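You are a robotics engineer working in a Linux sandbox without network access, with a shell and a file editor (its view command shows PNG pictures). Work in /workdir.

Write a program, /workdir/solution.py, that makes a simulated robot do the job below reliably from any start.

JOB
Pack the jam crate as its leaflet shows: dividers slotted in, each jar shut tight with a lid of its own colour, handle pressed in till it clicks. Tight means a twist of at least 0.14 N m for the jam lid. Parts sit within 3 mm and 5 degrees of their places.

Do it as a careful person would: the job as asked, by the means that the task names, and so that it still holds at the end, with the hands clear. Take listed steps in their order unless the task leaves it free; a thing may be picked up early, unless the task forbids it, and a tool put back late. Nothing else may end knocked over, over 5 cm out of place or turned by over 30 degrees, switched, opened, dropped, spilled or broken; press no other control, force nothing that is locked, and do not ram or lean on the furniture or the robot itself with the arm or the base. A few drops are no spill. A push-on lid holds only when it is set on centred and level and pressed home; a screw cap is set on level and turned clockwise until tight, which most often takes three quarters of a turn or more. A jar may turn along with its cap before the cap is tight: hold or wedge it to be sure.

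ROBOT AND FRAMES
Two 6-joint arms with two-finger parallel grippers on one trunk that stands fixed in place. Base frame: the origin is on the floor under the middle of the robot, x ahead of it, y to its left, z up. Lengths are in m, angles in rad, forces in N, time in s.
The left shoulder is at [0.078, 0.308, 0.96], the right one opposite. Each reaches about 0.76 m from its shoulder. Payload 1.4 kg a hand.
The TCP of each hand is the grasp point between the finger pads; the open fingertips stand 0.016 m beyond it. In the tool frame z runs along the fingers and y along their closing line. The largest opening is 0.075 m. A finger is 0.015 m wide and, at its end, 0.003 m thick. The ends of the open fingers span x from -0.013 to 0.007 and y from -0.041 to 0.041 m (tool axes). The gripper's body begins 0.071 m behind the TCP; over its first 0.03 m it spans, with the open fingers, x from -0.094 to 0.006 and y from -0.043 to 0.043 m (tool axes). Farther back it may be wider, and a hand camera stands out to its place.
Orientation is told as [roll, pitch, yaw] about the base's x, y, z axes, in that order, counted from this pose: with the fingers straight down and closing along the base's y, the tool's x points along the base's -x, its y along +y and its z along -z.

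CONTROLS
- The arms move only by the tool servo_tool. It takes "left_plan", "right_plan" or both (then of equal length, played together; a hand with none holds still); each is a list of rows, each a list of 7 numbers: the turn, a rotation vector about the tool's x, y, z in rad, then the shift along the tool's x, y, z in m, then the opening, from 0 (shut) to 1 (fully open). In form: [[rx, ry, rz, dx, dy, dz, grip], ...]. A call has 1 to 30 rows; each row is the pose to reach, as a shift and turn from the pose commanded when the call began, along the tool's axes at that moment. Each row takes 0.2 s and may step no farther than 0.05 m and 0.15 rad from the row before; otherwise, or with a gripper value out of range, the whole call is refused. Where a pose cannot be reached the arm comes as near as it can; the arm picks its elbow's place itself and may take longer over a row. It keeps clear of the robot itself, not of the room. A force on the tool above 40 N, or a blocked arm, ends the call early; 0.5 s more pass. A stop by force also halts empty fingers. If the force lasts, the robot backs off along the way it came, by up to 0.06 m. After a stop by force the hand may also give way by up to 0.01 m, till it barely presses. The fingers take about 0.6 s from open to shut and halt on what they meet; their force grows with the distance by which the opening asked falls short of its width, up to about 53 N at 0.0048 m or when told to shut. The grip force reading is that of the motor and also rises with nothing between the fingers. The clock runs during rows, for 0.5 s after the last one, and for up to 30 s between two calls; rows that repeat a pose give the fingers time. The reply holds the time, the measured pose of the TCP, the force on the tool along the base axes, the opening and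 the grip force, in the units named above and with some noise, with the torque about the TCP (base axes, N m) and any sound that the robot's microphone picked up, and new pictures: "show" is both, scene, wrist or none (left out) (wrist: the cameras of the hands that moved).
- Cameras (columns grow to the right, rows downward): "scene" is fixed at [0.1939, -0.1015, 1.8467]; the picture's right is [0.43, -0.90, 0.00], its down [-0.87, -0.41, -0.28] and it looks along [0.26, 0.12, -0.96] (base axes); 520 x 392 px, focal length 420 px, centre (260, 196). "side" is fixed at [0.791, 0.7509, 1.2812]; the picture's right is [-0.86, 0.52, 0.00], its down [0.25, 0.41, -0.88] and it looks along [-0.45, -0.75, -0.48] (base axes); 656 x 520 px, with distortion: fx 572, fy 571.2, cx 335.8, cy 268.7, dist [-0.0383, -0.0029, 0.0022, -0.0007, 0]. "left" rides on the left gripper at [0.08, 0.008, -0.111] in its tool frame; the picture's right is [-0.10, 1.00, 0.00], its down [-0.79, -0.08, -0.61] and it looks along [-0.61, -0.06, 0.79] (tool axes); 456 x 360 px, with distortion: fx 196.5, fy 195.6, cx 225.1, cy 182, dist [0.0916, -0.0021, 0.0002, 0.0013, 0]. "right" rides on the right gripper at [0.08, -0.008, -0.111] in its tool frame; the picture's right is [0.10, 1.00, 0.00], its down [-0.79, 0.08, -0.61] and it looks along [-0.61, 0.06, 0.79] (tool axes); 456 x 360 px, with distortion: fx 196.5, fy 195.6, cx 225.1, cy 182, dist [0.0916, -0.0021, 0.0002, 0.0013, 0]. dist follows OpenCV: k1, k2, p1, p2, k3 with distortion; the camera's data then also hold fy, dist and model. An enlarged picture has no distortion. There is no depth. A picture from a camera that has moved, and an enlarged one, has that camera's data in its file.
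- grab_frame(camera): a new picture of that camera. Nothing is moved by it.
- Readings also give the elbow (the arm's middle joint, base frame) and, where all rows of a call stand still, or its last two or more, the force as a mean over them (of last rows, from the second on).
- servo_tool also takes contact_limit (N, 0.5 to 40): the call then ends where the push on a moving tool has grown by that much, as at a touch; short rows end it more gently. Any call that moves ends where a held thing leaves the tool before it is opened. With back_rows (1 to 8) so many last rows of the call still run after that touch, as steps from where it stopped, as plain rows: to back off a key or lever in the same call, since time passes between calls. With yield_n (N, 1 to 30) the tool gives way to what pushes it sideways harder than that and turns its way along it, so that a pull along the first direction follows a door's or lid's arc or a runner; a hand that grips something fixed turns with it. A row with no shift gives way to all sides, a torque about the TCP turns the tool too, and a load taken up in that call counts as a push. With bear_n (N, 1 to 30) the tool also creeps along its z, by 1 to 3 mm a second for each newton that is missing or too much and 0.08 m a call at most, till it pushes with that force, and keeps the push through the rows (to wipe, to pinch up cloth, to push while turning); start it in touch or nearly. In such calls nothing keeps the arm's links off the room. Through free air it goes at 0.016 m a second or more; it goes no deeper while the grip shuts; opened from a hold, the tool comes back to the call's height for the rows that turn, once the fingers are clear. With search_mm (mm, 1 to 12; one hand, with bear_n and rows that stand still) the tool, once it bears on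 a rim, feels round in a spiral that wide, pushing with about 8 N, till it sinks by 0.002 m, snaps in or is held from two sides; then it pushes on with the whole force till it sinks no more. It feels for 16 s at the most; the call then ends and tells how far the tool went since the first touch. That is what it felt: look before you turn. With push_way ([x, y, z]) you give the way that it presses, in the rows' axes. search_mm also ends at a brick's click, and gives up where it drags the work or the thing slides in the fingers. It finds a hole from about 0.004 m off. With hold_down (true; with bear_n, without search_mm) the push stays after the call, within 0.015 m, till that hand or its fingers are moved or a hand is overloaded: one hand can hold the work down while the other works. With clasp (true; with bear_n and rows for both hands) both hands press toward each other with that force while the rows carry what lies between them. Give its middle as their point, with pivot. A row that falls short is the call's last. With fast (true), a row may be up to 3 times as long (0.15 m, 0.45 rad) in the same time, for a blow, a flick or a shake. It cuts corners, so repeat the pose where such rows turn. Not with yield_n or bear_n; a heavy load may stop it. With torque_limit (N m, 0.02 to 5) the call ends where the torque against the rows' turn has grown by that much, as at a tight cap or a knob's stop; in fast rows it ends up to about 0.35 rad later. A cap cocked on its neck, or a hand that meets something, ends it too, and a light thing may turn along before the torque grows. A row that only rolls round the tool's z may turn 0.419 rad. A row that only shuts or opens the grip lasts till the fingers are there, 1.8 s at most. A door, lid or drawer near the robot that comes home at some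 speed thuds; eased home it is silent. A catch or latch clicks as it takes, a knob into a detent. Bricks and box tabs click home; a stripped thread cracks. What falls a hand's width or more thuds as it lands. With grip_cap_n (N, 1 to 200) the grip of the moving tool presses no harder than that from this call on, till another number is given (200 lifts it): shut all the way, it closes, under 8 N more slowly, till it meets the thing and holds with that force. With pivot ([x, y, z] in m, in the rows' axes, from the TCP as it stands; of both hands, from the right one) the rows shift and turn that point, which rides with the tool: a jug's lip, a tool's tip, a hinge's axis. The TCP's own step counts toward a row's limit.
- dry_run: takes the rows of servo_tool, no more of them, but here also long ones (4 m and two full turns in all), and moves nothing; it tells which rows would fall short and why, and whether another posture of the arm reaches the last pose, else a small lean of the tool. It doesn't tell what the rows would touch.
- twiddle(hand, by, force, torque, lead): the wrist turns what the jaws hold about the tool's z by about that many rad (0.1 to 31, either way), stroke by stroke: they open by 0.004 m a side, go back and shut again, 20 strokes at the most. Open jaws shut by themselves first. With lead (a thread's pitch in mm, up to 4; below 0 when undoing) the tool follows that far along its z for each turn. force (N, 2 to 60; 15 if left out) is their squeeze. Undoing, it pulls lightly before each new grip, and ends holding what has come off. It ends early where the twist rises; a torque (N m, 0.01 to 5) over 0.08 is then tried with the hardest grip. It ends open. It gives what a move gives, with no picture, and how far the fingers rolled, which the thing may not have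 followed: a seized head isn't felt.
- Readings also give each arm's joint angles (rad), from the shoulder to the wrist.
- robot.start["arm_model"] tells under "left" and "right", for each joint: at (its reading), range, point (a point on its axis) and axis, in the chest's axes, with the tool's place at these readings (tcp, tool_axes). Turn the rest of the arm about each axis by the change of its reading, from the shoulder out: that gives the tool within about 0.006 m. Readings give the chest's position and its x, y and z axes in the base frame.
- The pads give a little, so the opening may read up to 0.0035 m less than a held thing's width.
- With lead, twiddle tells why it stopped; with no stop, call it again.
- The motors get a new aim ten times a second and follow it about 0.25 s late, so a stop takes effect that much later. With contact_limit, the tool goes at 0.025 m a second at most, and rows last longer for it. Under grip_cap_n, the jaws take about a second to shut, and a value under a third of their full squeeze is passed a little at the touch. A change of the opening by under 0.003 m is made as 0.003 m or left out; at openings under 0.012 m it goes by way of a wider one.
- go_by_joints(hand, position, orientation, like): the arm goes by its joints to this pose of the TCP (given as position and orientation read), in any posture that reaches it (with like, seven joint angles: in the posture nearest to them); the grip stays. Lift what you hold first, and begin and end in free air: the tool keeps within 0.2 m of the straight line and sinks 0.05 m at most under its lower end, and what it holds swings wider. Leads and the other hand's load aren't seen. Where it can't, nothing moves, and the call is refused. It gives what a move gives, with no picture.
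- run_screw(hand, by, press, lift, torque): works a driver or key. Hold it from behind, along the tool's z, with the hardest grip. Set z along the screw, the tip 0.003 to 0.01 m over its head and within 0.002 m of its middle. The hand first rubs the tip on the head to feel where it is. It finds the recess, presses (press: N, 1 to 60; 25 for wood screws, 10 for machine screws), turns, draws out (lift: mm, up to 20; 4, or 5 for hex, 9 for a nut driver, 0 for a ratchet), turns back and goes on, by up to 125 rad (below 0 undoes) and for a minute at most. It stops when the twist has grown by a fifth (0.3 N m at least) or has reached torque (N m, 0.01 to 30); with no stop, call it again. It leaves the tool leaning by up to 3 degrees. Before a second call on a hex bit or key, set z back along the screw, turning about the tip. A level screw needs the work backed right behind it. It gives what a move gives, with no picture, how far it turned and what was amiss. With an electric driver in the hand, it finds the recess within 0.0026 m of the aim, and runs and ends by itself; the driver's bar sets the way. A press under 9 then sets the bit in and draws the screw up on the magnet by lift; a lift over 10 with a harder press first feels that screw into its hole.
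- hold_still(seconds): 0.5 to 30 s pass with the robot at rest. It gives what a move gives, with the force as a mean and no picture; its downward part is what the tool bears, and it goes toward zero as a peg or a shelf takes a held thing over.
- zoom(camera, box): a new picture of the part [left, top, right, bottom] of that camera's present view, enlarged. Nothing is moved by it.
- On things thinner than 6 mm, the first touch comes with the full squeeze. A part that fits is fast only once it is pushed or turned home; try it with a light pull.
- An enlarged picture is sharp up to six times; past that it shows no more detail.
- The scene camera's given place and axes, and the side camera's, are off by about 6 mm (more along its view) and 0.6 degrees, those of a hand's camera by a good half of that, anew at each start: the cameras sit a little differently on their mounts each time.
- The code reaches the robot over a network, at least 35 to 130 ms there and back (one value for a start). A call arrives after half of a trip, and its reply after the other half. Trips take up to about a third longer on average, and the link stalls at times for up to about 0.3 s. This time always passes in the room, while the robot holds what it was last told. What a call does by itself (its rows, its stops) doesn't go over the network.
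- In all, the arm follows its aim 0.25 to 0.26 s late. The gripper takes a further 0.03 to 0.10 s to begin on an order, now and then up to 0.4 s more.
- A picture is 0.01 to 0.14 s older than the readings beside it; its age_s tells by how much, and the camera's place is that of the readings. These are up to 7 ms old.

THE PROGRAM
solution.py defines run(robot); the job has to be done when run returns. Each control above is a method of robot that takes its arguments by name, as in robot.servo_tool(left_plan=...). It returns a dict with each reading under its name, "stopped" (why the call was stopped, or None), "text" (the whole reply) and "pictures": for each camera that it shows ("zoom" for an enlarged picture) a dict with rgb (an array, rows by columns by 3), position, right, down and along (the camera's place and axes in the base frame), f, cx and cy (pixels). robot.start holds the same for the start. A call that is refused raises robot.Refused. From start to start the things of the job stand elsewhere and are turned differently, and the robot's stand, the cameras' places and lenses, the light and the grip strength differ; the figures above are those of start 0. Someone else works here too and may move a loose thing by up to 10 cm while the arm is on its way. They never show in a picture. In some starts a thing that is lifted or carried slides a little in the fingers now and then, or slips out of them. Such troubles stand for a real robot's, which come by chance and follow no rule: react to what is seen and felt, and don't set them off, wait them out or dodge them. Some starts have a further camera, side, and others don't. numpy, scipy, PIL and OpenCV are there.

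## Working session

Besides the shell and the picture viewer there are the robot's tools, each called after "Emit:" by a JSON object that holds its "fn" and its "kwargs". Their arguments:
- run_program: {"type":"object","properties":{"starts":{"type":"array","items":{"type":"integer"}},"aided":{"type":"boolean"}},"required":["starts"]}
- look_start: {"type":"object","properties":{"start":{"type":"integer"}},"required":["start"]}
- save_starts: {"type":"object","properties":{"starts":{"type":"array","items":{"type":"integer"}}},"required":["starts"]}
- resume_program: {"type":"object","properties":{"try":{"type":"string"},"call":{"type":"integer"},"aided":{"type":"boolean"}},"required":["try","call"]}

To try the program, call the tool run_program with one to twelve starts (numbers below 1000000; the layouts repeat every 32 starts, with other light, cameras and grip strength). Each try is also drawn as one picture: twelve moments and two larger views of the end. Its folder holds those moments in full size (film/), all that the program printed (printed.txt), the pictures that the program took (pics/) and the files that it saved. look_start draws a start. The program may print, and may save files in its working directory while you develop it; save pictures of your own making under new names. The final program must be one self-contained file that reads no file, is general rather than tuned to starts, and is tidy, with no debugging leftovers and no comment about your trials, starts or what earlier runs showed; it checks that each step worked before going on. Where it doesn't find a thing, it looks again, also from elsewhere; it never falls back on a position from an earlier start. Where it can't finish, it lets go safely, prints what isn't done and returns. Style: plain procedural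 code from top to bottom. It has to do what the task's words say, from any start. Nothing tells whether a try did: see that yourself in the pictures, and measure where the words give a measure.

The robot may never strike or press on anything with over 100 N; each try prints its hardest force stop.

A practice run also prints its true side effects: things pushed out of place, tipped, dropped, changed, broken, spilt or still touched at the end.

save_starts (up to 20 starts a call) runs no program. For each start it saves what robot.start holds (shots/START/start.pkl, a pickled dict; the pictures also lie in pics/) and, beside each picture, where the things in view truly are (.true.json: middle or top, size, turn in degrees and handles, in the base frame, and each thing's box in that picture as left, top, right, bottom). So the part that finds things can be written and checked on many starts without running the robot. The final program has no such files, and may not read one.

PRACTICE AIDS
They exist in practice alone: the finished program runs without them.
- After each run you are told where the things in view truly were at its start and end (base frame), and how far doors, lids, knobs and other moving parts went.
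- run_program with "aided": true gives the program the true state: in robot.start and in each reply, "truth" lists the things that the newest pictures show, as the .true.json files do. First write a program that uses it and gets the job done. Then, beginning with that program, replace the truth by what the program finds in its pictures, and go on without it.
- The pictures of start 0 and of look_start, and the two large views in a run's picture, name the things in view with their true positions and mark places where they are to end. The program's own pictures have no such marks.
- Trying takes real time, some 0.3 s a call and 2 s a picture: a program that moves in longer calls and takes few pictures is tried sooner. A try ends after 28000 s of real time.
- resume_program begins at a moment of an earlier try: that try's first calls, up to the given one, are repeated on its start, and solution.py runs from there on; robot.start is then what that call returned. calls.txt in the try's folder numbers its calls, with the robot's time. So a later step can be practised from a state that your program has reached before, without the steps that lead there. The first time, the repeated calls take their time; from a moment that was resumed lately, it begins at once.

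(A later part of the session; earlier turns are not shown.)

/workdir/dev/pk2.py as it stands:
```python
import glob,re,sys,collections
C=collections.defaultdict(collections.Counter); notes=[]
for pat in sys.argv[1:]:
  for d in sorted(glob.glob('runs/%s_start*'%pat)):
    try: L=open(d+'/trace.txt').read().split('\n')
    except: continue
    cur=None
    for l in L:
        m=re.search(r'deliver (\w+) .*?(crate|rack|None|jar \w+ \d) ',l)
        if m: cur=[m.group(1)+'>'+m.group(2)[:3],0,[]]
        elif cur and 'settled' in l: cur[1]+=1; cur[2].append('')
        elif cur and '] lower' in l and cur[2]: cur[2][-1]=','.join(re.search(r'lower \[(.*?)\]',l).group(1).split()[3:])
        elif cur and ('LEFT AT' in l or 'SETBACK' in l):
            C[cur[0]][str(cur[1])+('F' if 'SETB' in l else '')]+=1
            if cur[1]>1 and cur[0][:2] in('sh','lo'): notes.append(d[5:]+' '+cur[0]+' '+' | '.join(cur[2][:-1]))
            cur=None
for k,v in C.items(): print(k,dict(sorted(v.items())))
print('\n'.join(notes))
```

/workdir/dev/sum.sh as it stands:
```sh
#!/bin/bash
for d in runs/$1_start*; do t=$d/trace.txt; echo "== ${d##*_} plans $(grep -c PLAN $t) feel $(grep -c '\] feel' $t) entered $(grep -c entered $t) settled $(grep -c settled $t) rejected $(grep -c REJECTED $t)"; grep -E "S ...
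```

```bash
cd /workdir; bash dev/sum.sh 045; python3 dev/pk2.py 045; find runs/045_start2027 -maxdepth 1 -type f ! -name 'raw*' ! -name 'fit0*' ! -name 'fit1*' ! -name 'state*' -printf '%f %s\n'
```

```text
== start2016 plans 21 feel 8 entered 2 settled 16 rejected 2
[308 299s] SLIPPED crate; [323 312s] SLIPPED jar purple 2; [343 330s] entered [-0.2 -0.1 -0.1 -0.2  0.4 32.4]; [1177 1152s] entered [ 0.6  0.1  0.1 -1.8 -0.5  7.9]; 
== start2017 plans 18 feel 6 entered 1 settled 17 rejected 0
[434 390s] SETBACK 29; [759 691s] SLIPPED lid orange 1; [1104 996s] entered [ 0.3 -0.1 -0.  -1.9 -3.   6.5]; 
== start2018 plans 20 feel 2 entered 1 settled 16 rejected 0
[298 305s] SETBACK 29; [299 306s] DROPPED jar red 1; [302 312s] SLIPPED rack; [672 664s] SLIPPED lid purple 2; [686 673s] entered [-0.1  0.3 -0.1 -1.   0.7  6.9]; [1188 1198s] SLIPPED handle; 
== start2019 plans 22 feel 25 entered 2 settled 18 rejected 0
[316 325s] SLIPPED long divider; [523 514s] entered [ 0.  -0.  -0.1  0.7 -0.9 32.7]; [553 545s] SLIPPED jar purple 1; [594 580s] SETBACK 29; [594 580s] DROPPED jar purple 2; [787 762s] entered [ 0.2  0.4  0.1 -1.9 -1.7  2.2]; 
== start2020 plans 17 feel 3 entered 2 settled 16 rejected 0
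[386 374s] entered [-0.2 -0.1  0.1 -1.3 -0.8 26.6]; [436 427s] entered [ 0.1  0.   0.1  0.1  1.1 28. ]; 
== start2021 plans 17 feel 10 entered 4 settled 16 rejected 0
[346 322s] entered [ 0.1 -0.1  0.1  2.6 -0.8 29.9]; [435 404s] entered [-0.4  0.5 -0.2 -2.9 -2.3 34.2]; [439 407s] entered [-0.1 -0.1 -0.1  0.6  1.3 32.9]; [951 900s] entered [-0.6 -0.4  0.1 -1.7  0.8  7.8]; 
== start2022 plans 16 feel 4 entered 2 settled 16 rejected 0
[392 378s] entered [ 0.2 -0.1  0.   2.2  1.1 30.6]; [802 770s] entered [-0.1  0.2 -0.2  1.2  1.5  4.7]; 
== start2023 plans 17 feel 2 entered 1 settled 16 rejected 0
[748 678s] entered [ 0.1  0.4 -0.2  1.1  1.   4.5]; [1047 964s] SLIPPED lid orange 2; 
== start2024 plans 18 feel 4 entered 2 settled 16 rejected 4
[415 416s] entered [ 0.  -0.   0.2  1.5 -1.3 31.1]; [418 419s] entered [-0.3  0.4 -0.4  0.1  0.4 26.2]; 
== start2025 plans 19 feel 1 entered 1 settled 17 rejected 0
[71 85s] SLIPPED lid red 2; [445 440s] SETBACK 29; [490 485s] entered [ 0.1 -0.1 -0.1  0.4 -0.1 31.6]; [818 823s] SLIPPED lid red 2; 
== start2026 plans 19 feel 2 entered 1 settled 16 rejected 2
[239 214s] SETBACK 29; [245 222s] LOST jar red 1; [315 286s] SETBACK 29; [315 286s] DROPPED jar red 2; [348 316s] SLIPPED jar red 2; [544 491s] entered [ 0.2 -0.1  0.1 -0.4  1.2 27.2]; [979 906s] SLIPPED lid red 2; 
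== start2027 plans 20 feel 0 entered 0 settled 16 rejected 0
[510 511s] SETBACK 29; [510 511s] DROPPED jar red 2; [784 797s] SLIPPED lid purple 1; 
short>cra {'1': 24}
long>cra {'1': 11, '2': 1}
jar>cra {'0F': 3, '1': 73}
lid>jar {'1': 71, '2': 1}
handle>cra {'1': 11, '2': 1}
045_start2019 long>cra -0.2,-0.5,32.8
calls.txt 26762
solution.py 101797
fits.pkl 1524302
trace.txt 62832
printed.txt 21
film.png 1576345
```

```bash
cd /workdir; show(){ grep -v -E "fit scene|checkpoint|tint|labels|pattern|\] turn" runs/$1/trace.txt | awk -F'[][ ]' -v a=$2 -v b=$3 '$2>=a && $2<=b' | cut -c1-170; }; show 045_start2017 395 470; echo; show 045_start2025 405 470; echo; show 044_start274 495 540
```

```text
[395 358s] bare {}
[397 358s] fit right jar purple 1 q 0.73 n 191 moved [-0.3 -0.1  0.1  0.7 -1.3  1.6] other 0.73 
[399 360s] fit right jar purple 1 q 0.71 n 191 moved [-0.1 -0.   0.2  0.2 -0.4 -0.1]  
[406 365s] fit right jar purple 1 q 0.65 n 190 moved [ 0.  -0.2 -0.1 -0.9  0.3  0.1]  
[406 365s] before close [-0.2 -0.2  0.1 -2.8  2.4 -1.9]
[409 368s] width 0.0337
[412 371s] fit right jar purple 1 q 0.66 n 169 moved [-0.1 -0.6  0.1  0.5  0.1  0.1] other 0.66 
[412 371s] deliver jar purple 1 crate 0.1
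[414 377s] fit right jar purple 1 q 0.55 n 171 moved [ 0.   0.2 -0.6 -0.2 -0.2 -0.1] other 0.54 
[415 377s] fit right crate q 0.67 n 167 moved [-0.2  0.1 -0.  -0.8  0.5 -0. ] other 0.67 
[417 378s] fit right crate q 0.69 n 170 moved [-0.2  0.2  0.2  0.1 -0.5  0.5]  
[418 378s] fit right jar purple 1 q 0.60 n 172 moved [-0.  -0.1 -0.   0.1  0.1  0.1] other 0.61 
[420 380s] fit right crate q 0.70 n 169 moved [-0.2  0.1  0.1 -0.2 -0.4  0.1]  
[421 380s] fit right jar purple 1 q 0.59 n 172 moved [-0.  -0.  -0.   0.1 -0.   0. ] other 0.59 
[421 380s] settled [ 0.  -0.  -0.4  0.2  0.3 38.5]
[422 381s] lower [-0.5 -0.1 -0.   0.8 -2.5 37.8] lag 2.3 [1.5, 0.0, -0.1]
[423 382s] lower [ 0.1 -0.   0.   0.4  0.4 33.4] lag 0.9 [-0.5, -0.3, -1.3]
[424 382s] lower [-0.1 -0.   0.2  0.6 -0.8 30.5] lag 1.0 [8.3, 4.4, -2.4]
[425 383s] lower [ 0.2 -0.  -0.1 -0.4  0.  28.3] lag 1.8 [1.4, 1.3, 0.4]
[428 385s] fit right crate q 0.70 n 164 moved [-0.   0.4  0.2 -0.3 -0.9 -0.7] other 0.71 
[428 385s] down [-0.3  0.5  0.2 -0.4 -1.6  5.8] [-0.1, 0.6, 8.0]
[433 390s] fit right crate q 0.72 n 170 moved [-0.1  0.   0.   0.4  0.6  1.4] other 0.71 
[434 390s] fit right jar purple 1 q 0.63 n 158 moved [ 0.   0.  -1.1 -0.1  0.2  0.4] other 0.64 
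[434 390s] LEFT AT jar purple 1 [ 0.   0.  -1.  -0.1 -0.   0. ]
[434 390s] SETBACK 29
[446 396s] PLAN jar purple 1 -> crate right cost 0.0 pitch 10 [57.  28.7]
[448 404s] bare {}
[449 404s] fit right crate q 0.80 n 363 moved [-0.1  0.1  0.  -0.5 -1.  -0.3] other 0.79 
[450 404s] fit right jar purple 1 q 0.62 n 176 moved [0.5 0.2 0.1 0.  0.6 0.7] other 0.61 
[452 406s] fit right jar purple 1 q 0.59 n 165 moved [ 0.   0.1 -0.5 -0.5 -0.2 -0.4]  
[459 411s] fit right jar purple 1 q 0.58 n 160 moved [-0.1  0.1 -0.4 -0.3  0.2  0.3]  
[459 411s] before close [-0.4  0.2  0.2  0.3  2.3  1.1]
[461 413s] width 0.0337
[464 416s] fit right jar purple 1 q 0.64 n 165 moved [ 0.1 -0.1 -0.1  0.1  0.1  0. ] other 0.63 
[464 416s] deliver jar purple 1 crate 0.0
[466 418s] fit right jar purple 1 q 0.65 n 164 moved [-0.  -0.1 -0.2  0.1 -0.1  0. ] other 0.65 
[467 418s] fit right crate q 0.75 n 253 moved [ 0.2  0.2 -0.  -0.3  0.3  1. ] other 0.75 
[469 420s] fit right crate q 0.76 n 256 moved [0.2 0.1 0.1 0.  0.3 0.9]  
[470 420s] fit right jar purple 1 q 0.61 n 165 moved [-0.  -0.1  0.2  0.1 -0.1 -0. ] other 0.60 

[405 404s] fit left  crate q 0.75 n 211 moved [ 0.  -0.   0.1  0.8 -0.2  0.7] other 0.76 
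[406 404s] fit left  jar orange 1 q 0.70 n 130 moved [-0.4  0.3  1.8  0.3 -0.4  0.4] other 0.70 
[406 404s] LEFT AT jar orange 1 [-0.1  0.1  1.6  0.6 -0.1  0.1]
[406 404s] PLAN jar orange 2 -> crate left cost 0.8 pitch 20 [  0.  -28.7]
[408 408s] bare {}
[410 408s] fit left  jar orange 2 q 0.79 n 183 moved [ 0.3  0.1  0.  -0.2  0.8 -0. ] other 0.79 
[412 410s] fit left  jar orange 2 q 0.74 n 184 moved [ 0.2  0.1 -0.1 -0.1  0.3 -0.2]  
[416 414s] fit left  jar orange 2 q 0.70 n 184 moved [ 0.1  0.1 -0.   0.  -0.3  0.1]  
[416 414s] before close [-0.1  0.1 -0.2 -0.1 -0.2  1.3]
[417 415s] width 0.0338
[420 418s] fit left  jar orange 2 q 0.69 n 169 moved [ 0.   0.3 -0.  -0.5 -0.2  0.2] other 0.69 
[420 418s] deliver jar orange 2 crate 0.4
[422 423s] fit left  jar orange 2 q 0.62 n 169 moved [-0.1  0.1  0.  -0.1 -0.1 -0. ] other 0.62 
[423 423s] fit left  crate q 0.79 n 248 moved [ 0.5 -0.1  0.2 -0.5  1.5  0.4] other 0.79 
[425 425s] fit left  crate q 0.74 n 228 moved [ 0.4 -0.2 -0.1  0.8  0.   0.3]  
[426 425s] fit left  jar orange 2 q 0.59 n 168 moved [ 0.1 -0.1  0.1  0.2  0.2  0.1] other 0.60 
[428 426s] fit left  crate q 0.73 n 221 moved [ 0.2 -0.1 -0.1  0.4  0.2  0.5]  
[429 426s] fit left  jar orange 2 q 0.58 n 170 moved [ 0.1 -0.   0.   0.1  0.1  0.1] other 0.58 
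[429 426s] settled [ 0.1 -0.1  0.1  0.6 -0.3 37.5]
[430 428s] lower [ 0.1  0.   0.  -0.   0.4 37. ] lag 2.5 [1.9, -1.4, -2.2]
[431 429s] lower [-0.1  0.1  0.  -0.9 -0.1 34.6] lag 3.1 [2.6, -2.7, -1.7]
[432 430s] lower [ 0.1 -0.  -0.   0.4  1.  30.2] lag 1.7 [4.1, -4.3, -2.6]
[433 430s] lower [-0.  -0.  -0.1  0.4  0.6 29.8] lag 4.3 [-2.0, 3.0, -2.4]
[436 433s] fit left  crate q 0.73 n 204 moved [ 0.1 -0.  -0.1 -0.4  0.  -1.3] other 0.73 
[436 433s] down [-0.2  0.3 -0.  -1.5 -1.6  0.5] [-1.4, 1.7, 2.8]
[440 437s] fit left  crate q 0.74 n 232 moved [0.1 0.2 0.1 0.3 0.1 0.9] other 0.74 
[441 437s] fit left  jar orange 2 q 0.71 n 140 moved [ 0.5 -0.4  0.  -1.2 -1.3  0.5] other 0.71 
[441 437s] LEFT AT jar orange 2 [ 0.2 -0.2 -0.  -1.2 -1.4  0.1]
[441 437s] PLAN jar purple 1 -> crate left cost 2.8 pitch 30 [ 57.  -28.7]
[443 440s] bare {}
[445 440s] fit left  jar purple 1 q 0.77 n 184 moved [ 0.2 -0.1  0.2  0.1 -0.3  0.7] other 0.77 
[445 440s] SETBACK 29
[457 448s] PLAN jar purple 1 -> crate left cost 4.5 pitch 35 [ 57.  -28.7]
[459 457s] bare {}
[461 457s] fit left  jar purple 1 q 0.64 n 189 moved [ 0.1 -0.  -0.1 -0.2  0.9  0.6] other 0.65 
[463 459s] fit left  jar purple 1 q 0.58 n 185 moved [ 0.2 -0.1 -0.1 -0.1  0.   0.1]  
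[465 461s] fit left  jar purple 1 q 0.48 n 185 moved [ 0.2 -0.  -0.3 -0.3  0.  -0.1]  
[465 461s] before close [-0.1  0.1  0.1 -0.7 -0.2 -0.4]
[466 463s] width 0.0335
[469 465s] fit left  jar purple 1 q 0.46 n 178 moved [-0.2 -0.7 -0.4  0.6 -0.5  0.4] other 0.46 
[469 465s] deliver jar purple 1 crate 0.1

[495 437s] fit right jar purple 2 q 0.46 n 176 moved [ 0.1  0.2  0.3 -0.1 -0.1 -0.1] other 0.51 
[496 438s] settled [-0.3  0.   0.2  0.  -0.1 39.3]
[497 438s] lower [ 0.4  0.1  0.2 -0.5  1.7 34.5] lag -1.8 [-1.1, -0.5, 0.8]
[498 439s] lower [-0.1 -0.1 -0.3  0.3 -1.6 34.7] lag 1.5 [0.1, -0.9, -1.4]
[499 440s] lower [-0.1 -0.  -0.3  0.3 -1.6 34.2] lag 4.0 [0.5, 2.1, 2.0]
[500 441s] lower [-0.5 -0.1  0.3  0.7 -2.3 34.5] lag 7.2 [1.4, 0.8, 2.9]
[501 442s] lower [-0.6 -0.   0.1  0.6 -2.3 33.9] lag 9.7 [-0.9, -0.8, 2.5]
[502 442s] feel [-0.6 -0.   0.1  1.1 -2.1 33.6] [-2.2, -3.2, 4.4]
[503 443s] feel [-0.6 -0.   0.1  1.3 -2.  33.6] [-0.8, -2.2, 4.8]
[504 444s] feel [-0.8  0.   0.1  1.4 -2.1 33.8] [0.6, -1.6, 5.1]
[505 445s] feel [-1.  -0.2  0.1  1.5 -2.2 34. ] [0.1, 1.0, 3.6]
[506 445s] feel [-1.1 -0.3 -0.   0.9 -2.8 34.1] [-3.9, -1.3, 3.8]
[507 446s] feel [-0.8 -0.6 -0.   0.6 -2.9 33.8] [-2.8, -1.2, 2.3]
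[508 447s] feel [-0.5 -0.7  0.   0.7 -3.1 33.5] [-4.4, -2.2, 2.9]
[509 448s] feel [-0.3 -0.7 -0.1  1.2 -3.6 33.5] [-2.7, -3.1, 3.0]
[510 448s] feel [-0.5 -0.4 -0.1  1.9 -4.1 33.2] [-3.0, -3.6, 3.2]
[511 449s] feel [-0.9 -0.4 -0.3  3.4 -4.3 33.5] [-0.7, -1.3, 2.2]
[512 450s] feel [-1.2 -0.4 -0.3  3.9 -4.4 33.4] [1.4, 0.5, 2.9]
[513 451s] feel [-1.7 -0.7 -0.3  3.9 -4.8 33. ] [0.7, 1.3, 2.0]
[514 452s] feel [-1.8 -1.  -0.3  3.  -5.1 33. ] [-2.5, 0.0, 0.4]
[515 452s] feel [-1.4 -1.4 -0.1  2.8 -5.1 32.9] [-4.9, -2.4, -0.4]
[516 453s] feel [-1.1 -1.3 -0.1  2.8 -5.4 32.6] [-8.5, -3.1, 2.1]
[517 454s] feel [-0.5 -1.  -0.1  3.  -5.6 33.1] [-0.9, -0.1, 3.7]
[518 454s] feel [-0.4 -0.8 -0.2  4.5 -4.8 33. ] [-4.7, -4.9, 2.8]
[520 457s] SETBACK 29
[522 458s] deliver jar purple 2 None 0.0
[524 462s] fit right jar purple 2 q 0.45 n 177 moved [ 1.8  0.4  0.1 -0.3  1.5 -0.1] other 0.52 
[526 464s] lower [-0.1 -0.   0.1 -0.6  0.2  3.5] lag -0.1 [-1.8, -2.8, -0.7]
[527 465s] lower [-0.1  0.1  0.2  0.1 -0.7  1. ] lag 0.3 [0.3, 0.4, -1.9]
[528 465s] lower [-0.6 -0.  -0.2  0.3 -2.6  0.7] lag 3.0 [0.2, -0.8, 0.7]
[529 466s] lower [-0.4 -0.1 -0.2  0.4 -2.9  0.2] lag 5.5 [-4.7, -6.5, 2.0]
[530 467s] lower [-0.7 -0.1 -0.2  0.5 -3.5  0.1] lag 8.4 [0.1, -0.1, 3.0]
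[534 470s] fit right jar purple 2 q 0.68 n 193 moved [ 0.3 -0.4 14.9 -0.2  2.1  0.7] other 0.58 
[534 470s] SLIPPED jar purple 2
```

Emit:
{"fn": "run_program", "kwargs": {"starts": [2028,2029,2030,2031,2032,2033,2034,2035,2036,2037,2038,2039]}}

```text
start 2028: the program ran to its end; ended at 1280 s after 1272 calls; force stops 0; side effects: none; picture: runs/046_start2028/film.png
truly, at the start (base frame, m): jam crate middle [0.522, 0.008, 0.76], turned 7.0 degrees; short divider middle [0.537, -0.213, 0.763], turned -1.0 degrees; short divider middle [0.536, -0.253, 0.763], turned -1.0 degrees; long divider middle [0.535, -0.293, 0.763], turned -1.0 degrees; strawberry jam jar middle [0.363, 0.04, 0.773], turned -175.0 degrees; strawberry jam jar middle [0.559, 0.264, 0.773], turned -7.0 degrees; apricot jam jar middle [0.48, 0.133, 0.773], turned -92.0 degrees; apricot jam jar middle [0.385, 0.282, 0.773], turned -83.0 degrees; damson jam jar middle [0.571, 0.177, 0.773], turned -96.0 degrees; damson jam jar middle [0.467, 0.226, 0.773], turned -132.0 degrees; jam lid middle [0.373, -0.056, 0.747], turned -104.0 degrees; jam lid middle [0.351, -0.32, 0.747], turned 146.0 degrees; jam lid middle [0.559, -0.114, 0.747], turned 31.0 degrees; jam lid middle [0.378, -0.138, 0.747], turned -44.0 degrees; jam lid middle [0.337, -0.225, 0.747], turned -1.0 degrees; jam lid middle [0.367, 0.2, 0.747], turned 127.0 degrees
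truly, at the end (base frame, m): jam crate middle [0.439, -0.004, 0.76], turned 5.0 degrees; short divider middle [0.41, -0.007, 0.762], turned 95.0 degrees; short divider middle [0.467, -0.002, 0.762], turned 95.0 degrees; long divider middle [0.439, -0.004, 0.762], turned 5.0 degrees; strawberry jam jar middle [0.386, -0.036, 0.778], turned -175.0 degrees; strawberry jam jar middle [0.379, 0.019, 0.778], turned 4.0 degrees; apricot jam jar middle [0.441, -0.031, 0.778], turned 5.0 degrees; apricot jam jar middle [0.436, 0.024, 0.778], turned 5.0 degrees; damson jam jar middle [0.492, 0.03, 0.778], turned -176.0 degrees; damson jam jar middle [0.497, -0.026, 0.778], turned -175.0 degrees; jam lid middle [0.379, 0.019, 0.808], turned -11.0 degrees; jam lid middle [0.386, -0.036, 0.808], turned -122.0 degrees; jam lid middle [0.436, 0.024, 0.808], turned 155.0 degrees; jam lid middle [0.441, -0.031, 0.808], turned 111.0 degrees; jam lid middle [0.497, -0.026, 0.808], turned 101.0 degrees; jam lid middle [0.492, 0.03, 0.808], turned -147.0 degrees
The crate is packed.

start 2029: the program ran to its end; ended at 1281 s after 1347 calls; force stops 0; side effects: none; picture: runs/046_start2029/film.png
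truly, at the start (base frame, m): jam crate middle [0.625, -0.09, 0.76], turned 92.0 degrees; short divider middle [0.579, -0.248, 0.763], turned 0.0 degrees; short divider middle [0.579, -0.288, 0.763], turned 0.0 degrees; long divider middle [0.579, -0.328, 0.763], turned 0.0 degrees; strawberry jam jar middle [0.479, 0.004, 0.773], turned 24.0 degrees; strawberry jam jar middle [0.387, 0.057, 0.773], turned -139.0 degrees; apricot jam jar middle [0.469, 0.113, 0.773], turned 13.0 degrees; apricot jam jar middle [0.598, 0.108, 0.773], turned -102.0 degrees; damson jam jar middle [0.407, 0.232, 0.773], turned 4.0 degrees; damson jam jar middle [0.517, -0.086, 0.773], turned 177.0 degrees; jam lid middle [0.377, 0.166, 0.747], turned 1.0 degrees; jam lid middle [0.405, -0.347, 0.747], turned -77.0 degrees; jam lid middle [0.357, -0.094, 0.747], turned -81.0 degrees; jam lid middle [0.469, -0.161, 0.747], turned -30.0 degrees; jam lid middle [0.423, -0.267, 0.747], turned 162.0 degrees; jam lid middle [0.426, -0.095, 0.747], turned 80.0 degrees
truly, at the end (base frame, m): jam crate middle [0.482, -0.122, 0.76], turned 88.0 degrees; short divider middle [0.482, -0.094, 0.762], turned -2.0 degrees; short divider middle [0.48, -0.15, 0.762], turned -2.0 degrees; long divider middle [0.481, -0.122, 0.762], turned 88.0 degrees; strawberry jam jar middle [0.456, -0.064, 0.778], turned -92.0 degrees; strawberry jam jar middle [0.513, -0.068, 0.778], turned 87.0 degrees; apricot jam jar middle [0.511, -0.122, 0.778], turned -92.0 degrees; apricot jam jar middle [0.453, -0.121, 0.778], turned -92.0 degrees; damson jam jar middle [0.451, -0.177, 0.778], turned -92.0 degrees; damson jam jar middle [0.507, -0.179, 0.778], turned -92.0 degrees; jam lid middle [0.513, -0.068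, 0.808], turned 97.0 degrees; jam lid middle [0.456, -0.064, 0.808], turned 48.0 degrees; jam lid middle [0.453, -0.121, 0.808], turned 104.0 degrees; jam lid middle [0.511, -0.122, 0.808], turned 87.0 degrees; jam lid middle [0.507, -0.179, 0.808], turned -62.0 degrees; jam lid middle [0.451, -0.177, 0.808], turned 131.0 degrees
The crate is packed.

start 2030: the program ran to its end; ended at 1177 s after 1256 calls; force stops 0; side effects: none; picture: runs/046_start2030/film.png
truly, at the start (base frame, m): jam crate middle [0.551, -0.043, 0.76], turned -86.0 degrees; short divider middle [0.578, -0.204, 0.763], turned -6.0 degrees; short divider middle [0.574, -0.244, 0.763], turned -6.0 degrees; long divider middle [0.57, -0.284, 0.763], turned -6.0 degrees; strawberry jam jar middle [0.412, 0.033, 0.773], turned -100.0 degrees; strawberry jam jar middle [0.605, 0.257, 0.773], turned 93.0 degrees; apricot jam jar middle [0.547, 0.131, 0.773], turned 124.0 degrees; apricot jam jar middle [0.437, 0.12, 0.773], turned 134.0 degrees; damson jam jar middle [0.655, 0.157, 0.773], turned -98.0 degrees; damson jam jar middle [0.519, 0.241, 0.773], turned -67.0 degrees; jam lid middle [0.422, -0.232, 0.747], turned 100.0 degrees; jam lid middle [0.422, -0.082, 0.747], turned -4.0 degrees; jam lid middle [0.394, 0.226, 0.747], turned 44.0 degrees; jam lid middle [0.404, -0.163, 0.747], turned 134.0 degrees; jam lid middle [0.358, -0.29, 0.747], turned 109.0 degrees; jam lid middle [0.664, -0.081, 0.747], turned 4.0 degrees
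truly, at the end (base frame, m): jam crate middle [0.461, -0.033, 0.76], turned -87.0 degrees; short divider middle [0.459, -0.004, 0.762], turned 2.0 degrees; short divider middle [0.462, -0.061, 0.762], turned 3.0 degrees; long divider middle [0.46, -0.033, 0.762], turned 93.0 degrees; strawberry jam jar middle [0.486, 0.024, 0.778], turned -88.0 degrees; strawberry jam jar middle [0.431, 0.023, 0.778], turned 93.0 degrees; apricot jam jar middle [0.49, -0.03, 0.778], turned 92.0 degrees; apricot jam jar middle [0.433, -0.034, 0.778], turned 92.0 degrees; damson jam jar middle [0.435, -0.092, 0.778], turned -87.0 degrees; damson jam jar middle [0.493, -0.087, 0.778], turned -88.0 degrees; jam lid middle [0.431, 0.023, 0.808], turned -92.0 degrees; jam lid middle [0.486, 0.024, 0.808], turned 94.0 degrees; jam lid middle [0.433, -0.034, 0.808], turned 114.0 degrees; jam lid middle [0.49, -0.03, 0.808], turned -148.0 degrees; jam lid middle [0.435, -0.092, 0.808], turned -115.0 degrees; jam lid middle [0.493, -0.087, 0.808], turned 125.0 degrees
The crate is packed.

start 2031: the program ran to its end; ended at 1101 s after 1163 calls; force stops 0; side effects: none; picture: runs/046_start2031/film.png
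truly, at the start (base frame, m): jam crate middle [0.531, -0.106, 0.76], turned -92.0 degrees; short divider middle [0.519, -0.263, 0.763], turned 8.0 degrees; short divider middle [0.525, -0.302, 0.763], turned 8.0 degrees; long divider middle [0.531, -0.342, 0.763], turned 8.0 degrees; strawberry jam jar middle [0.4, 0.019, 0.773], turned -128.0 degrees; strawberry jam jar middle [0.588, 0.141, 0.773], turned 48.0 degrees; apricot jam jar middle [0.401, 0.13, 0.773], turned -156.0 degrees; apricot jam jar middle [0.322, 0.115, 0.773], turned -165.0 degrees; damson jam jar middle [0.584, 0.061, 0.773], turned 93.0 degrees; damson jam jar middle [0.495, 0.142, 0.773], turned 135.0 degrees; jam lid middle [0.367, -0.253, 0.747], turned 157.0 degrees; jam lid middle [0.347, -0.431, 0.747], turned -2.0 degrees; jam lid middle [0.391, -0.17, 0.747], turned -68.0 degrees; jam lid middle [0.374, -0.09, 0.747], turned 137.0 degrees; jam lid middle [0.348, -0.332, 0.747], turned 0.0 degrees; jam lid middle [0.474, 0.063, 0.747], turned 97.0 degrees
truly, at the end (base frame, m): jam crate middle [0.492, -0.123, 0.76], turned -95.0 degrees; short divider middle [0.495, -0.094, 0.762], turned -5.0 degrees; short divider middle [0.49, -0.151, 0.762], turned -5.0 degrees; long divider middle [0.493, -0.122, 0.762], turned 85.0 degrees; strawberry jam jar middle [0.526, -0.068, 0.778], turned -96.0 degrees; strawberry jam jar middle [0.47, -0.064, 0.778], turned 85.0 degrees; apricot jam jar middle [0.465, -0.119, 0.778], turned 84.0 degrees; apricot jam jar middle [0.52, -0.124, 0.778], turned 85.0 degrees; damson jam jar middle [0.458, -0.176, 0.778], turned 85.0 degrees; damson jam jar middle [0.517, -0.181, 0.778], turned 84.0 degrees; jam lid middle [0.526, -0.068, 0.808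], turned -57.0 degrees; jam lid middle [0.47, -0.064, 0.808], turned 150.0 degrees; jam lid middle [0.465, -0.119, 0.808], turned 120.0 degrees; jam lid middle [0.52, -0.124, 0.808], turned -78.0 degrees; jam lid middle [0.458, -0.176, 0.808], turned 92.0 degrees; jam lid middle [0.517, -0.181, 0.808], turned -90.0 degrees
The crate is packed.

start 2032: the program ran to its end; ended at 1114 s after 1233 calls; force stops 0; side effects: none; picture: runs/046_start2032/film.png
truly, at the start (base frame, m): jam crate middle [0.59, -0.083, 0.76], turned -106.0 degrees; short divider middle [0.562, -0.265, 0.763], turned 0.0 degrees; short divider middle [0.562, -0.305, 0.763], turned 0.0 degrees; long divider middle [0.562, -0.345, 0.763], turned 0.0 degrees; strawberry jam jar middle [0.543, 0.149, 0.773], turned -117.0 degrees; strawberry jam jar middle [0.625, 0.203, 0.773], turned 1.0 degrees; apricot jam jar middle [0.459, 0.133, 0.773], turned -51.0 degrees; apricot jam jar middle [0.653, 0.1, 0.773], turned 176.0 degrees; damson jam jar middle [0.361, 0.091, 0.773], turned 90.0 degrees; damson jam jar middle [0.446, 0.222, 0.773], turned 61.0 degrees; jam lid middle [0.45, -0.108, 0.747], turned -169.0 degrees; jam lid middle [0.41, -0.357, 0.747], turned -84.0 degrees; jam lid middle [0.448, 0.01, 0.747], turned -14.0 degrees; jam lid middle [0.375, -0.151, 0.747], turned 45.0 degrees; jam lid middle [0.411, -0.239, 0.747], turned 9.0 degrees; jam lid middle [0.355, -0.058, 0.747], turned -111.0 degrees
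truly, at the end (base frame, m): jam crate middle [0.499, -0.116, 0.76], turned -112.0 degrees; short divider middle [0.509, -0.09, 0.762], turned -22.0 degrees; short divider middle [0.488, -0.142, 0.762], turned -22.0 degrees; long divider middle [0.498, -0.116, 0.762], turned 68.0 degrees; strawberry jam jar middle [0.547, -0.073, 0.778], turned -112.0 degrees; strawberry jam jar middle [0.493, -0.053, 0.778], turned -112.0 degrees; apricot jam jar middle [0.525, -0.126, 0.778], turned -112.0 degrees; apricot jam jar middle [0.473, -0.105, 0.778], turned 68.0 degrees; damson jam jar middle [0.505, -0.178, 0.778], turned 68.0 degrees; damson jam jar middle [0.452, -0.157, 0.778], turned 68.0 degrees; jam lid middle [0.547, -0.073, 0.808], turned -13.0 degrees; jam lid middle [0.493, -0.053, 0.808], turned 51.0 degrees; jam lid middle [0.473, -0.105, 0.808], turned 32.0 degrees; jam lid middle [0.525, -0.126, 0.808], turned -157.0 degrees; jam lid middle [0.505, -0.178, 0.808], turned 139.0 degrees; jam lid middle [0.452, -0.157, 0.808], turned -6.0 degrees
The crate is packed.

start 2033: the program ran to its end; ended at 1121 s after 1165 calls; force stops 0; side effects: none; picture: runs/046_start2033/film.png
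truly, at the start (base frame, m): jam crate middle [0.47, 0.004, 0.76], turned -92.0 degrees; short divider middle [0.463, -0.147, 0.763], turned 4.0 degrees; short divider middle [0.466, -0.186, 0.763], turned 4.0 degrees; long divider middle [0.468, -0.226, 0.763], turned 4.0 degrees; strawberry jam jar middle [0.295, 0.114, 0.773], turned -78.0 degrees; strawberry jam jar middle [0.549, 0.269, 0.773], turned 160.0 degrees; apricot jam jar middle [0.417, 0.194, 0.773], turned -88.0 degrees; apricot jam jar middle [0.327, 0.321, 0.773], turned 168.0 degrees; damson jam jar middle [0.341, 0.239, 0.773], turned -18.0 degrees; damson jam jar middle [0.458, 0.287, 0.773], turned 51.0 degrees; jam lid middle [0.534, 0.169, 0.747], turned -122.0 degrees; jam lid middle [0.294, -0.256, 0.747], turned 122.0 degrees; jam lid middle [0.29, -0.017, 0.747], turned 93.0 degrees; jam lid middle [0.349, -0.042, 0.747], turned -175.0 degrees; jam lid middle [0.287, -0.178, 0.747], turned -138.0 degrees; jam lid middle [0.362, 0.107, 0.747], turned -2.0 degrees
truly, at the end (base frame, m): jam crate middle [0.452, -0.002, 0.76], turned -96.0 degrees; short divider middle [0.455, 0.026, 0.762], turned -6.0 degrees; short divider middle [0.449, -0.031, 0.762], turned -6.0 degrees; long divider middle [0.452, -0.002, 0.762], turned 84.0 degrees; strawberry jam jar middle [0.486, 0.051, 0.778], turned 84.0 degrees; strawberry jam jar middle [0.428, 0.058, 0.778], turned -96.0 degrees; apricot jam jar middle [0.423, 0.001, 0.778], turned 84.0 degrees; apricot jam jar middle [0.481, -0.004, 0.778], turned -96.0 degrees; damson jam jar middle [0.419, -0.056, 0.778], turned -96.0 degrees; damson jam jar middle [0.474, -0.061, 0.778], turned -96.0 degrees; jam lid middle [0.486, 0.051,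 0.808], turned -30.0 degrees; jam lid middle [0.428, 0.058, 0.808], turned -4.0 degrees; jam lid middle [0.423, 0.001, 0.808], turned -138.0 degrees; jam lid middle [0.481, -0.004, 0.808], turned 22.0 degrees; jam lid middle [0.419, -0.056, 0.808], turned -77.0 degrees; jam lid middle [0.474, -0.061, 0.808], turned 0.0 degrees
The crate is packed.

start 2034: the program ran to its end; ended at 1160 s after 1228 calls; force stops 0; side effects: none; picture: runs/046_start2034/film.png
truly, at the start (base frame, m): jam crate middle [0.448, 0.008, 0.76], turned -85.0 degrees; short divider middle [0.467, -0.149, 0.763], turned 1.0 degrees; short divider middle [0.467, -0.189, 0.763], turned 1.0 degrees; long divider middle [0.468, -0.229, 0.763], turned 1.0 degrees; strawberry jam jar middle [0.428, 0.281, 0.773], turned -31.0 degrees; strawberry jam jar middle [0.557, 0.213, 0.773], turned -109.0 degrees; apricot jam jar middle [0.458, 0.199, 0.773], turned 82.0 degrees; apricot jam jar middle [0.296, 0.304, 0.773], turned -10.0 degrees; damson jam jar middle [0.603, -0.045, 0.773], turned 122.0 degrees; damson jam jar middle [0.538, 0.31, 0.773], turned -31.0 degrees; jam lid middle [0.287, -0.033, 0.747], turned -90.0 degrees; jam lid middle [0.279, -0.25, 0.747], turned -152.0 degrees; jam lid middle [0.344, 0.165, 0.747], turned -79.0 degrees; jam lid middle [0.286, -0.096, 0.747], turned -65.0 degrees; jam lid middle [0.279, -0.17, 0.747], turned -152.0 degrees; jam lid middle [0.334, 0.091, 0.747], turned 164.0 degrees
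truly, at the end (base frame, m): jam crate middle [0.451, 0.01, 0.76], turned -87.0 degrees; short divider middle [0.449, 0.038, 0.762], turned 3.0 degrees; short divider middle [0.453, -0.018, 0.762], turned 3.0 degrees; long divider middle [0.451, 0.01, 0.762], turned 93.0 degrees; strawberry jam jar middle [0.475, 0.068, 0.778], turned 93.0 degrees; strawberry jam jar middle [0.419, 0.066, 0.778], turned -87.0 degrees; apricot jam jar middle [0.48, 0.012, 0.778], turned 93.0 degrees; apricot jam jar middle [0.424, 0.009, 0.778], turned -87.0 degrees; damson jam jar middle [0.426, -0.046, 0.778], turned 93.0 degrees; damson jam jar middle [0.483, -0.043, 0.778], turned -87.0 degrees; jam lid middle [0.475, 0.068, 0.808], turned 123.0 degrees; jam lid middle [0.419, 0.066, 0.808], turned -111.0 degrees; jam lid middle [0.48, 0.012, 0.808], turned -16.0 degrees; jam lid middle [0.424, 0.009, 0.808], turned 73.0 degrees; jam lid middle [0.483, -0.043, 0.808], turned -98.0 degrees; jam lid middle [0.426, -0.046, 0.808], turned -53.0 degrees
The crate is packed.

start 2035: the program ran to its end; ended at 1203 s after 1232 calls; force stops 0; side effects: none; picture: runs/046_start2035/film.png
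truly, at the start (base frame, m): jam crate middle [0.515, 0.02, 0.76], turned -90.0 degrees; short divider middle [0.523, -0.156, 0.763], turned 5.0 degrees; short divider middle [0.526, -0.196, 0.763], turned 5.0 degrees; long divider middle [0.529, -0.236, 0.763], turned 5.0 degrees; strawberry jam jar middle [0.386, 0.148, 0.773], turned 153.0 degrees; strawberry jam jar middle [0.582, 0.289, 0.773], turned -101.0 degrees; apricot jam jar middle [0.477, 0.179, 0.773], turned 154.0 degrees; apricot jam jar middle [0.379, 0.246, 0.773], turned 22.0 degrees; damson jam jar middle [0.552, 0.207, 0.773], turned -179.0 degrees; damson jam jar middle [0.467, 0.312, 0.773], turned 60.0 degrees; jam lid middle [0.415, -0.064, 0.747], turned -175.0 degrees; jam lid middle [0.326, 0.031, 0.747], turned 104.0 degrees; jam lid middle [0.632, -0.03, 0.747], turned 149.0 degrees; jam lid middle [0.321, -0.079, 0.747], turned 65.0 degrees; jam lid middle [0.332, -0.22, 0.747], turned -21.0 degrees; jam lid middle [0.404, 0.027, 0.747], turned -86.0 degrees
truly, at the end (base frame, m): jam crate middle [0.455, -0.023, 0.76], turned -92.0 degrees; short divider middle [0.456, 0.006, 0.762], turned -2.0 degrees; short divider middle [0.453, -0.051, 0.762], turned -2.0 degrees; long divider middle [0.454, -0.023, 0.762], turned 88.0 degrees; strawberry jam jar middle [0.485, 0.032, 0.778], turned 87.0 degrees; strawberry jam jar middle [0.429, 0.036, 0.778], turned -92.0 degrees; apricot jam jar middle [0.483, -0.023, 0.778], turned 87.0 degrees; apricot jam jar middle [0.426, -0.022, 0.778], turned -93.0 degrees; damson jam jar middle [0.425, -0.078, 0.778], turned 88.0 degrees; damson jam jar middle [0.482, -0.08, 0.778], turned 88.0 degrees; jam lid middle [0.485, 0.032, 0.808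], turned 35.0 degrees; jam lid middle [0.429, 0.036, 0.808], turned -122.0 degrees; jam lid middle [0.483, -0.023, 0.808], turned -27.0 degrees; jam lid middle [0.426, -0.022, 0.808], turned -110.0 degrees; jam lid middle [0.482, -0.08, 0.808], turned 127.0 degrees; jam lid middle [0.425, -0.078, 0.808], turned 47.0 degrees
The crate is packed.

start 2036: the program ran to its end; ended at 1128 s after 1152 calls; force stops 0; side effects: none; picture: runs/046_start2036/film.png
truly, at the start (base frame, m): jam crate middle [0.503, -0.09, 0.76], turned -95.0 degrees; short divider middle [0.46, -0.255, 0.763], turned -1.0 degrees; short divider middle [0.459, -0.295, 0.763], turned -1.0 degrees; long divider middle [0.458, -0.335, 0.763], turned -1.0 degrees; strawberry jam jar middle [0.31, 0.08, 0.773], turned -83.0 degrees; strawberry jam jar middle [0.557, 0.15, 0.773], turned -107.0 degrees; apricot jam jar middle [0.461, 0.14, 0.773], turned 78.0 degrees; apricot jam jar middle [0.379, 0.151, 0.773], turned 175.0 degrees; damson jam jar middle [0.546, 0.065, 0.773], turned 178.0 degrees; damson jam jar middle [0.471, 0.223, 0.773], turned 11.0 degrees; jam lid middle [0.366, -0.158, 0.747], turned 99.0 degrees; jam lid middle [0.317, -0.344, 0.747], turned -2.0 degrees; jam lid middle [0.385, 0.017, 0.747], turned 67.0 degrees; jam lid middle [0.288, -0.199, 0.747], turned -18.0 degrees; jam lid middle [0.248, -0.275, 0.747], turned 33.0 degrees; jam lid middle [0.325, -0.072, 0.747], turned -30.0 degrees
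truly, at the end (base frame, m): jam crate middle [0.477, -0.102, 0.76], turned -98.0 degrees; short divider middle [0.48, -0.074, 0.762], turned -8.0 degrees; short divider middle [0.473, -0.13, 0.762], turned -8.0 degrees; long divider middle [0.476, -0.102, 0.762], turned 82.0 degrees; strawberry jam jar middle [0.513, -0.049, 0.778], turned -98.0 degrees; strawberry jam jar middle [0.457, -0.041, 0.778], turned -98.0 degrees; apricot jam jar middle [0.449, -0.099, 0.778], turned 82.0 degrees; apricot jam jar middle [0.505, -0.105, 0.778], turned 82.0 degrees; damson jam jar middle [0.497, -0.163, 0.778], turned 82.0 degrees; damson jam jar middle [0.441, -0.154, 0.778], turned -98.0 degrees; jam lid middle [0.457, -0.041, 0.808], turned -67.0 degrees; jam lid middle [0.513, -0.049, 0.808], turned 87.0 degrees; jam lid middle [0.505, -0.105, 0.808], turned -151.0 degrees; jam lid middle [0.449, -0.099, 0.808], turned 19.0 degrees; jam lid middle [0.497, -0.163, 0.808], turned 53.0 degrees; jam lid middle [0.441, -0.154, 0.808], turned 111.0 degrees
The crate is packed.

start 2037: the program ran to its end; ended at 1243 s after 1236 calls; force stops 0; side effects: none; picture: runs/046_start2037/film.png
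truly, at the start (base frame, m): jam crate middle [0.499, 0.011, 0.76], turned -90.0 degrees; short divider middle [0.469, -0.147, 0.763], turned 8.0 degrees; short divider middle [0.475, -0.187, 0.763], turned 8.0 degrees; long divider middle [0.481, -0.227, 0.763], turned 8.0 degrees; strawberry jam jar middle [0.435, 0.199, 0.773], turned 15.0 degrees; strawberry jam jar middle [0.555, 0.276, 0.773], turned -24.0 degrees; apricot jam jar middle [0.342, 0.117, 0.773], turned 165.0 degrees; apricot jam jar middle [0.307, 0.257, 0.773], turned -152.0 degrees; damson jam jar middle [0.545, 0.193, 0.773], turned -160.0 degrees; damson jam jar middle [0.431, 0.306, 0.773], turned 139.0 degrees; jam lid middle [0.384, -0.031, 0.747], turned -96.0 degrees; jam lid middle [0.3, -0.254, 0.747], turned 123.0 degrees; jam lid middle [0.262, 0.179, 0.747], turned -135.0 degrees; jam lid middle [0.299, -0.058, 0.747], turned 1.0 degrees; jam lid middle [0.301, -0.136, 0.747], turned 3.0 degrees; jam lid middle [0.358, 0.043, 0.747], turned 69.0 degrees
truly, at the end (base frame, m): jam crate middle [0.462, -0.001, 0.76], turned -93.0 degrees; short divider middle [0.464, 0.027, 0.762], turned -3.0 degrees; short divider middle [0.461, -0.029, 0.762], turned -3.0 degrees; long divider middle [0.462, -0.001, 0.762], turned 87.0 degrees; strawberry jam jar middle [0.494, 0.055, 0.778], turned -94.0 degrees; strawberry jam jar middle [0.436, 0.058, 0.778], turned -93.0 degrees; apricot jam jar middle [0.491, -0.001, 0.778], turned 87.0 degrees; apricot jam jar middle [0.435, 0.001, 0.778], turned 87.0 degrees; damson jam jar middle [0.488, -0.058, 0.778], turned 87.0 degrees; damson jam jar middle [0.432, -0.054, 0.778], turned 87.0 degrees; jam lid middle [0.494, 0.055, 0.808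], turned 102.0 degrees; jam lid middle [0.436, 0.058, 0.808], turned 7.0 degrees; jam lid middle [0.491, -0.001, 0.808], turned -48.0 degrees; jam lid middle [0.435, 0.001, 0.808], turned -122.0 degrees; jam lid middle [0.432, -0.054, 0.808], turned 82.0 degrees; jam lid middle [0.488, -0.058, 0.808], turned 73.0 degrees
The crate is packed.

start 2038: the program ran to its end; ended at 1228 s after 1250 calls; force stops 0; side effects: none; picture: runs/046_start2038/film.png
truly, at the start (base frame, m): jam crate middle [0.546, 0.004, 0.76], turned -88.0 degrees; short divider middle [0.491, -0.153, 0.763], turned 1.0 degrees; short divider middle [0.492, -0.193, 0.763], turned 1.0 degrees; long divider middle [0.492, -0.233, 0.763], turned 1.0 degrees; strawberry jam jar middle [0.385, 0.065, 0.773], turned 38.0 degrees; strawberry jam jar middle [0.546, 0.273, 0.773], turned 34.0 degrees; apricot jam jar middle [0.447, 0.181, 0.773], turned -81.0 degrees; apricot jam jar middle [0.4, 0.293, 0.773], turned -65.0 degrees; damson jam jar middle [0.58, 0.166, 0.773], turned -103.0 degrees; damson jam jar middle [0.314, 0.325, 0.773], turned -98.0 degrees; jam lid middle [0.317, -0.05, 0.747], turned -36.0 degrees; jam lid middle [0.338, -0.256, 0.747], turned -49.0 degrees; jam lid middle [0.317, 0.16, 0.747], turned 87.0 degrees; jam lid middle [0.406, -0.015, 0.747], turned -83.0 degrees; jam lid middle [0.332, -0.184, 0.747], turned 158.0 degrees; jam lid middle [0.311, 0.072, 0.747], turned 13.0 degrees
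truly, at the end (base frame, m): jam crate middle [0.45, -0.01, 0.76], turned -90.0 degrees; short divider middle [0.45, 0.018, 0.762], turned 0.0 degrees; short divider middle [0.45, -0.039, 0.762], turned 0.0 degrees; long divider middle [0.45, -0.01, 0.762], turned 90.0 degrees; strawberry jam jar middle [0.421, 0.047, 0.778], turned -90.0 degrees; strawberry jam jar middle [0.478, 0.045, 0.778], turned -90.0 degrees; apricot jam jar middle [0.479, -0.009, 0.778], turned -90.0 degrees; apricot jam jar middle [0.422, -0.011, 0.778], turned -89.0 degrees; damson jam jar middle [0.48, -0.066, 0.778], turned -90.0 degrees; damson jam jar middle [0.423, -0.066, 0.778], turned 90.0 degrees; jam lid middle [0.478, 0.045, 0.808], turned -9.0 degrees; jam lid middle [0.421, 0.047, 0.808], turned 85.0 degrees; jam lid middle [0.422, -0.011, 0.808], turned 125.0 degrees; jam lid middle [0.479, -0.009, 0.808], turned 113.0 degrees; jam lid middle [0.48, -0.066, 0.808], turned -45.0 degrees; jam lid middle [0.423, -0.066, 0.808], turned 116.0 degrees
The crate is packed.

start 2039: the program ran to its end; ended at 1254 s after 1261 calls; force stops 0; side effects: none; picture: runs/046_start2039/film.png
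truly, at the start (base frame, m): jam crate middle [0.515, -0.03, 0.76], turned -90.0 degrees; short divider middle [0.525, -0.181, 0.763], turned 0.0 degrees; short divider middle [0.525, -0.221, 0.763], turned 0.0 degrees; long divider middle [0.525, -0.261, 0.763], turned 0.0 degrees; strawberry jam jar middle [0.354, 0.158, 0.773], turned -97.0 degrees; strawberry jam jar middle [0.631, -0.107, 0.773], turned 90.0 degrees; apricot jam jar middle [0.571, 0.134, 0.773], turned -154.0 degrees; apricot jam jar middle [0.439, 0.233, 0.773], turned -168.0 degrees; damson jam jar middle [0.579, 0.226, 0.773], turned -51.0 degrees; damson jam jar middle [0.486, 0.137, 0.773], turned 135.0 degrees; jam lid middle [0.394, 0.08, 0.747], turned 151.0 degrees; jam lid middle [0.319, -0.178, 0.747], turned 4.0 degrees; jam lid middle [0.325, 0.27, 0.747], turned -45.0 degrees; jam lid middle [0.362, -0.026, 0.747], turned -141.0 degrees; jam lid middle [0.373, -0.269, 0.747], turned 105.0 degrees; jam lid middle [0.308, 0.064, 0.747], turned -11.0 degrees
truly, at the end (base frame, m): jam crate middle [0.471, -0.05, 0.76], turned -93.0 degrees; short divider middle [0.472, -0.022, 0.762], turned -3.0 degrees; short divider middle [0.469, -0.079, 0.762], turned -3.0 degrees; long divider middle [0.47, -0.05, 0.762], turned 87.0 degrees; strawberry jam jar middle [0.503, 0.004, 0.778], turned -93.0 degrees; strawberry jam jar middle [0.444, 0.008, 0.778], turned 87.0 degrees; apricot jam jar middle [0.443, -0.049, 0.778], turned 87.0 degrees; apricot jam jar middle [0.5, -0.052, 0.778], turned 86.0 degrees; damson jam jar middle [0.44, -0.106, 0.778], turned -93.0 degrees; damson jam jar middle [0.496, -0.107, 0.778], turned 87.0 degrees; jam lid middle [0.503, 0.004, 0.808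], turned -130.0 degrees; jam lid middle [0.444, 0.008, 0.808], turned 90.0 degrees; jam lid middle [0.5, -0.052, 0.808], turned -34.0 degrees; jam lid middle [0.443, -0.049, 0.808], turned -127.0 degrees; jam lid middle [0.496, -0.107, 0.808], turned 170.0 degrees; jam lid middle [0.44, -0.106, 0.808], turned 69.0 degrees
The crate is packed.
```

```bash
cd /workdir; bash dev/sum.sh 046 | grep -E "==|SETBACK|DROPPED|LOST|MISSING|route|orce" | sed -E 's/\[[0-9]+ [0-9]+s\] entered \[[^]]*\];//g' | cut -c1-200; python3 dev/pk2.py 046; diff -rq src bak/src_044
```

```text
== start2028 plans 19 feel 0 entered 1 settled 19 rejected 0
== start2029 plans 22 feel 2 entered 1 settled 16 rejected 6
 [849 800s] SLIPPED lid purple 2; [1170 1101s] SETBACK 29; [1177 1110s] LOST lid red 2; 
== start2030 plans 20 feel 2 entered 1 settled 17 rejected 0
[228 217s] SLIPPED short divider 2; [350 327s] SETBACK 29; [351 328s] DROPPED jar red 2;  [534 480s] SLIPPED jar purple 2; [681 620s] SLIPPED lid orange 2; [877 812s] SLIPPED lid red 2; 
== start2031 plans 17 feel 9 entered 3 settled 16 rejected 0
== start2032 plans 18 feel 26 entered 4 settled 16 rejected 0
== start2033 plans 17 feel 0 entered 0 settled 17 rejected 0
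== start2034 plans 16 feel 3 entered 2 settled 19 rejected 0
[93 73s] MISSING ['lid orange 2']; [106 77s] MISSING ['lid orange 2'];   
== start2035 plans 20 feel 6 entered 1 settled 16 rejected 1
== start2036 plans 18 feel 0 entered 0 settled 16 rejected 1
[376 372s] SETBACK 29; [381 380s] LOST jar purple 1; 
== start2037 plans 18 feel 18 entered 1 settled 17 rejected 0
== start2038 plans 19 feel 5 entered 2 settled 17 rejected 0
== start2039 plans 17 feel 20 entered 2 settled 19 rejected 1
short>cra {'1': 21, '2': 2, '3': 1}
long>cra {'1': 7, '2': 4, '4': 1}
jar>cra {'1': 72}
lid>jar {'1': 70, '2': 2}
handle>cra {'1': 12}
046_start2028 short>cra 1.3,-1.6,34.6
046_start2028 short>cra 0.6,-0.6,32.7 | 0.3,-0.4,32.5
046_start2030 long>cra 0.2,-0.1,33.1
046_start2033 long>cra 0.2,-0.1,32.3
046_start2034 long>cra 0.7,-1.4,34.7 | 0.3,-0.8,31.9 | 0.8,-0.9,34.
046_start2038 long>cra -0.,0.2,32.4
046_start2039 short>cra 1.2,1.2,37.
046_start2039 long>cra -1.4,-0.8,33.8
Files src/j_handle.py and bak/src_044/j_handle.py differ
```

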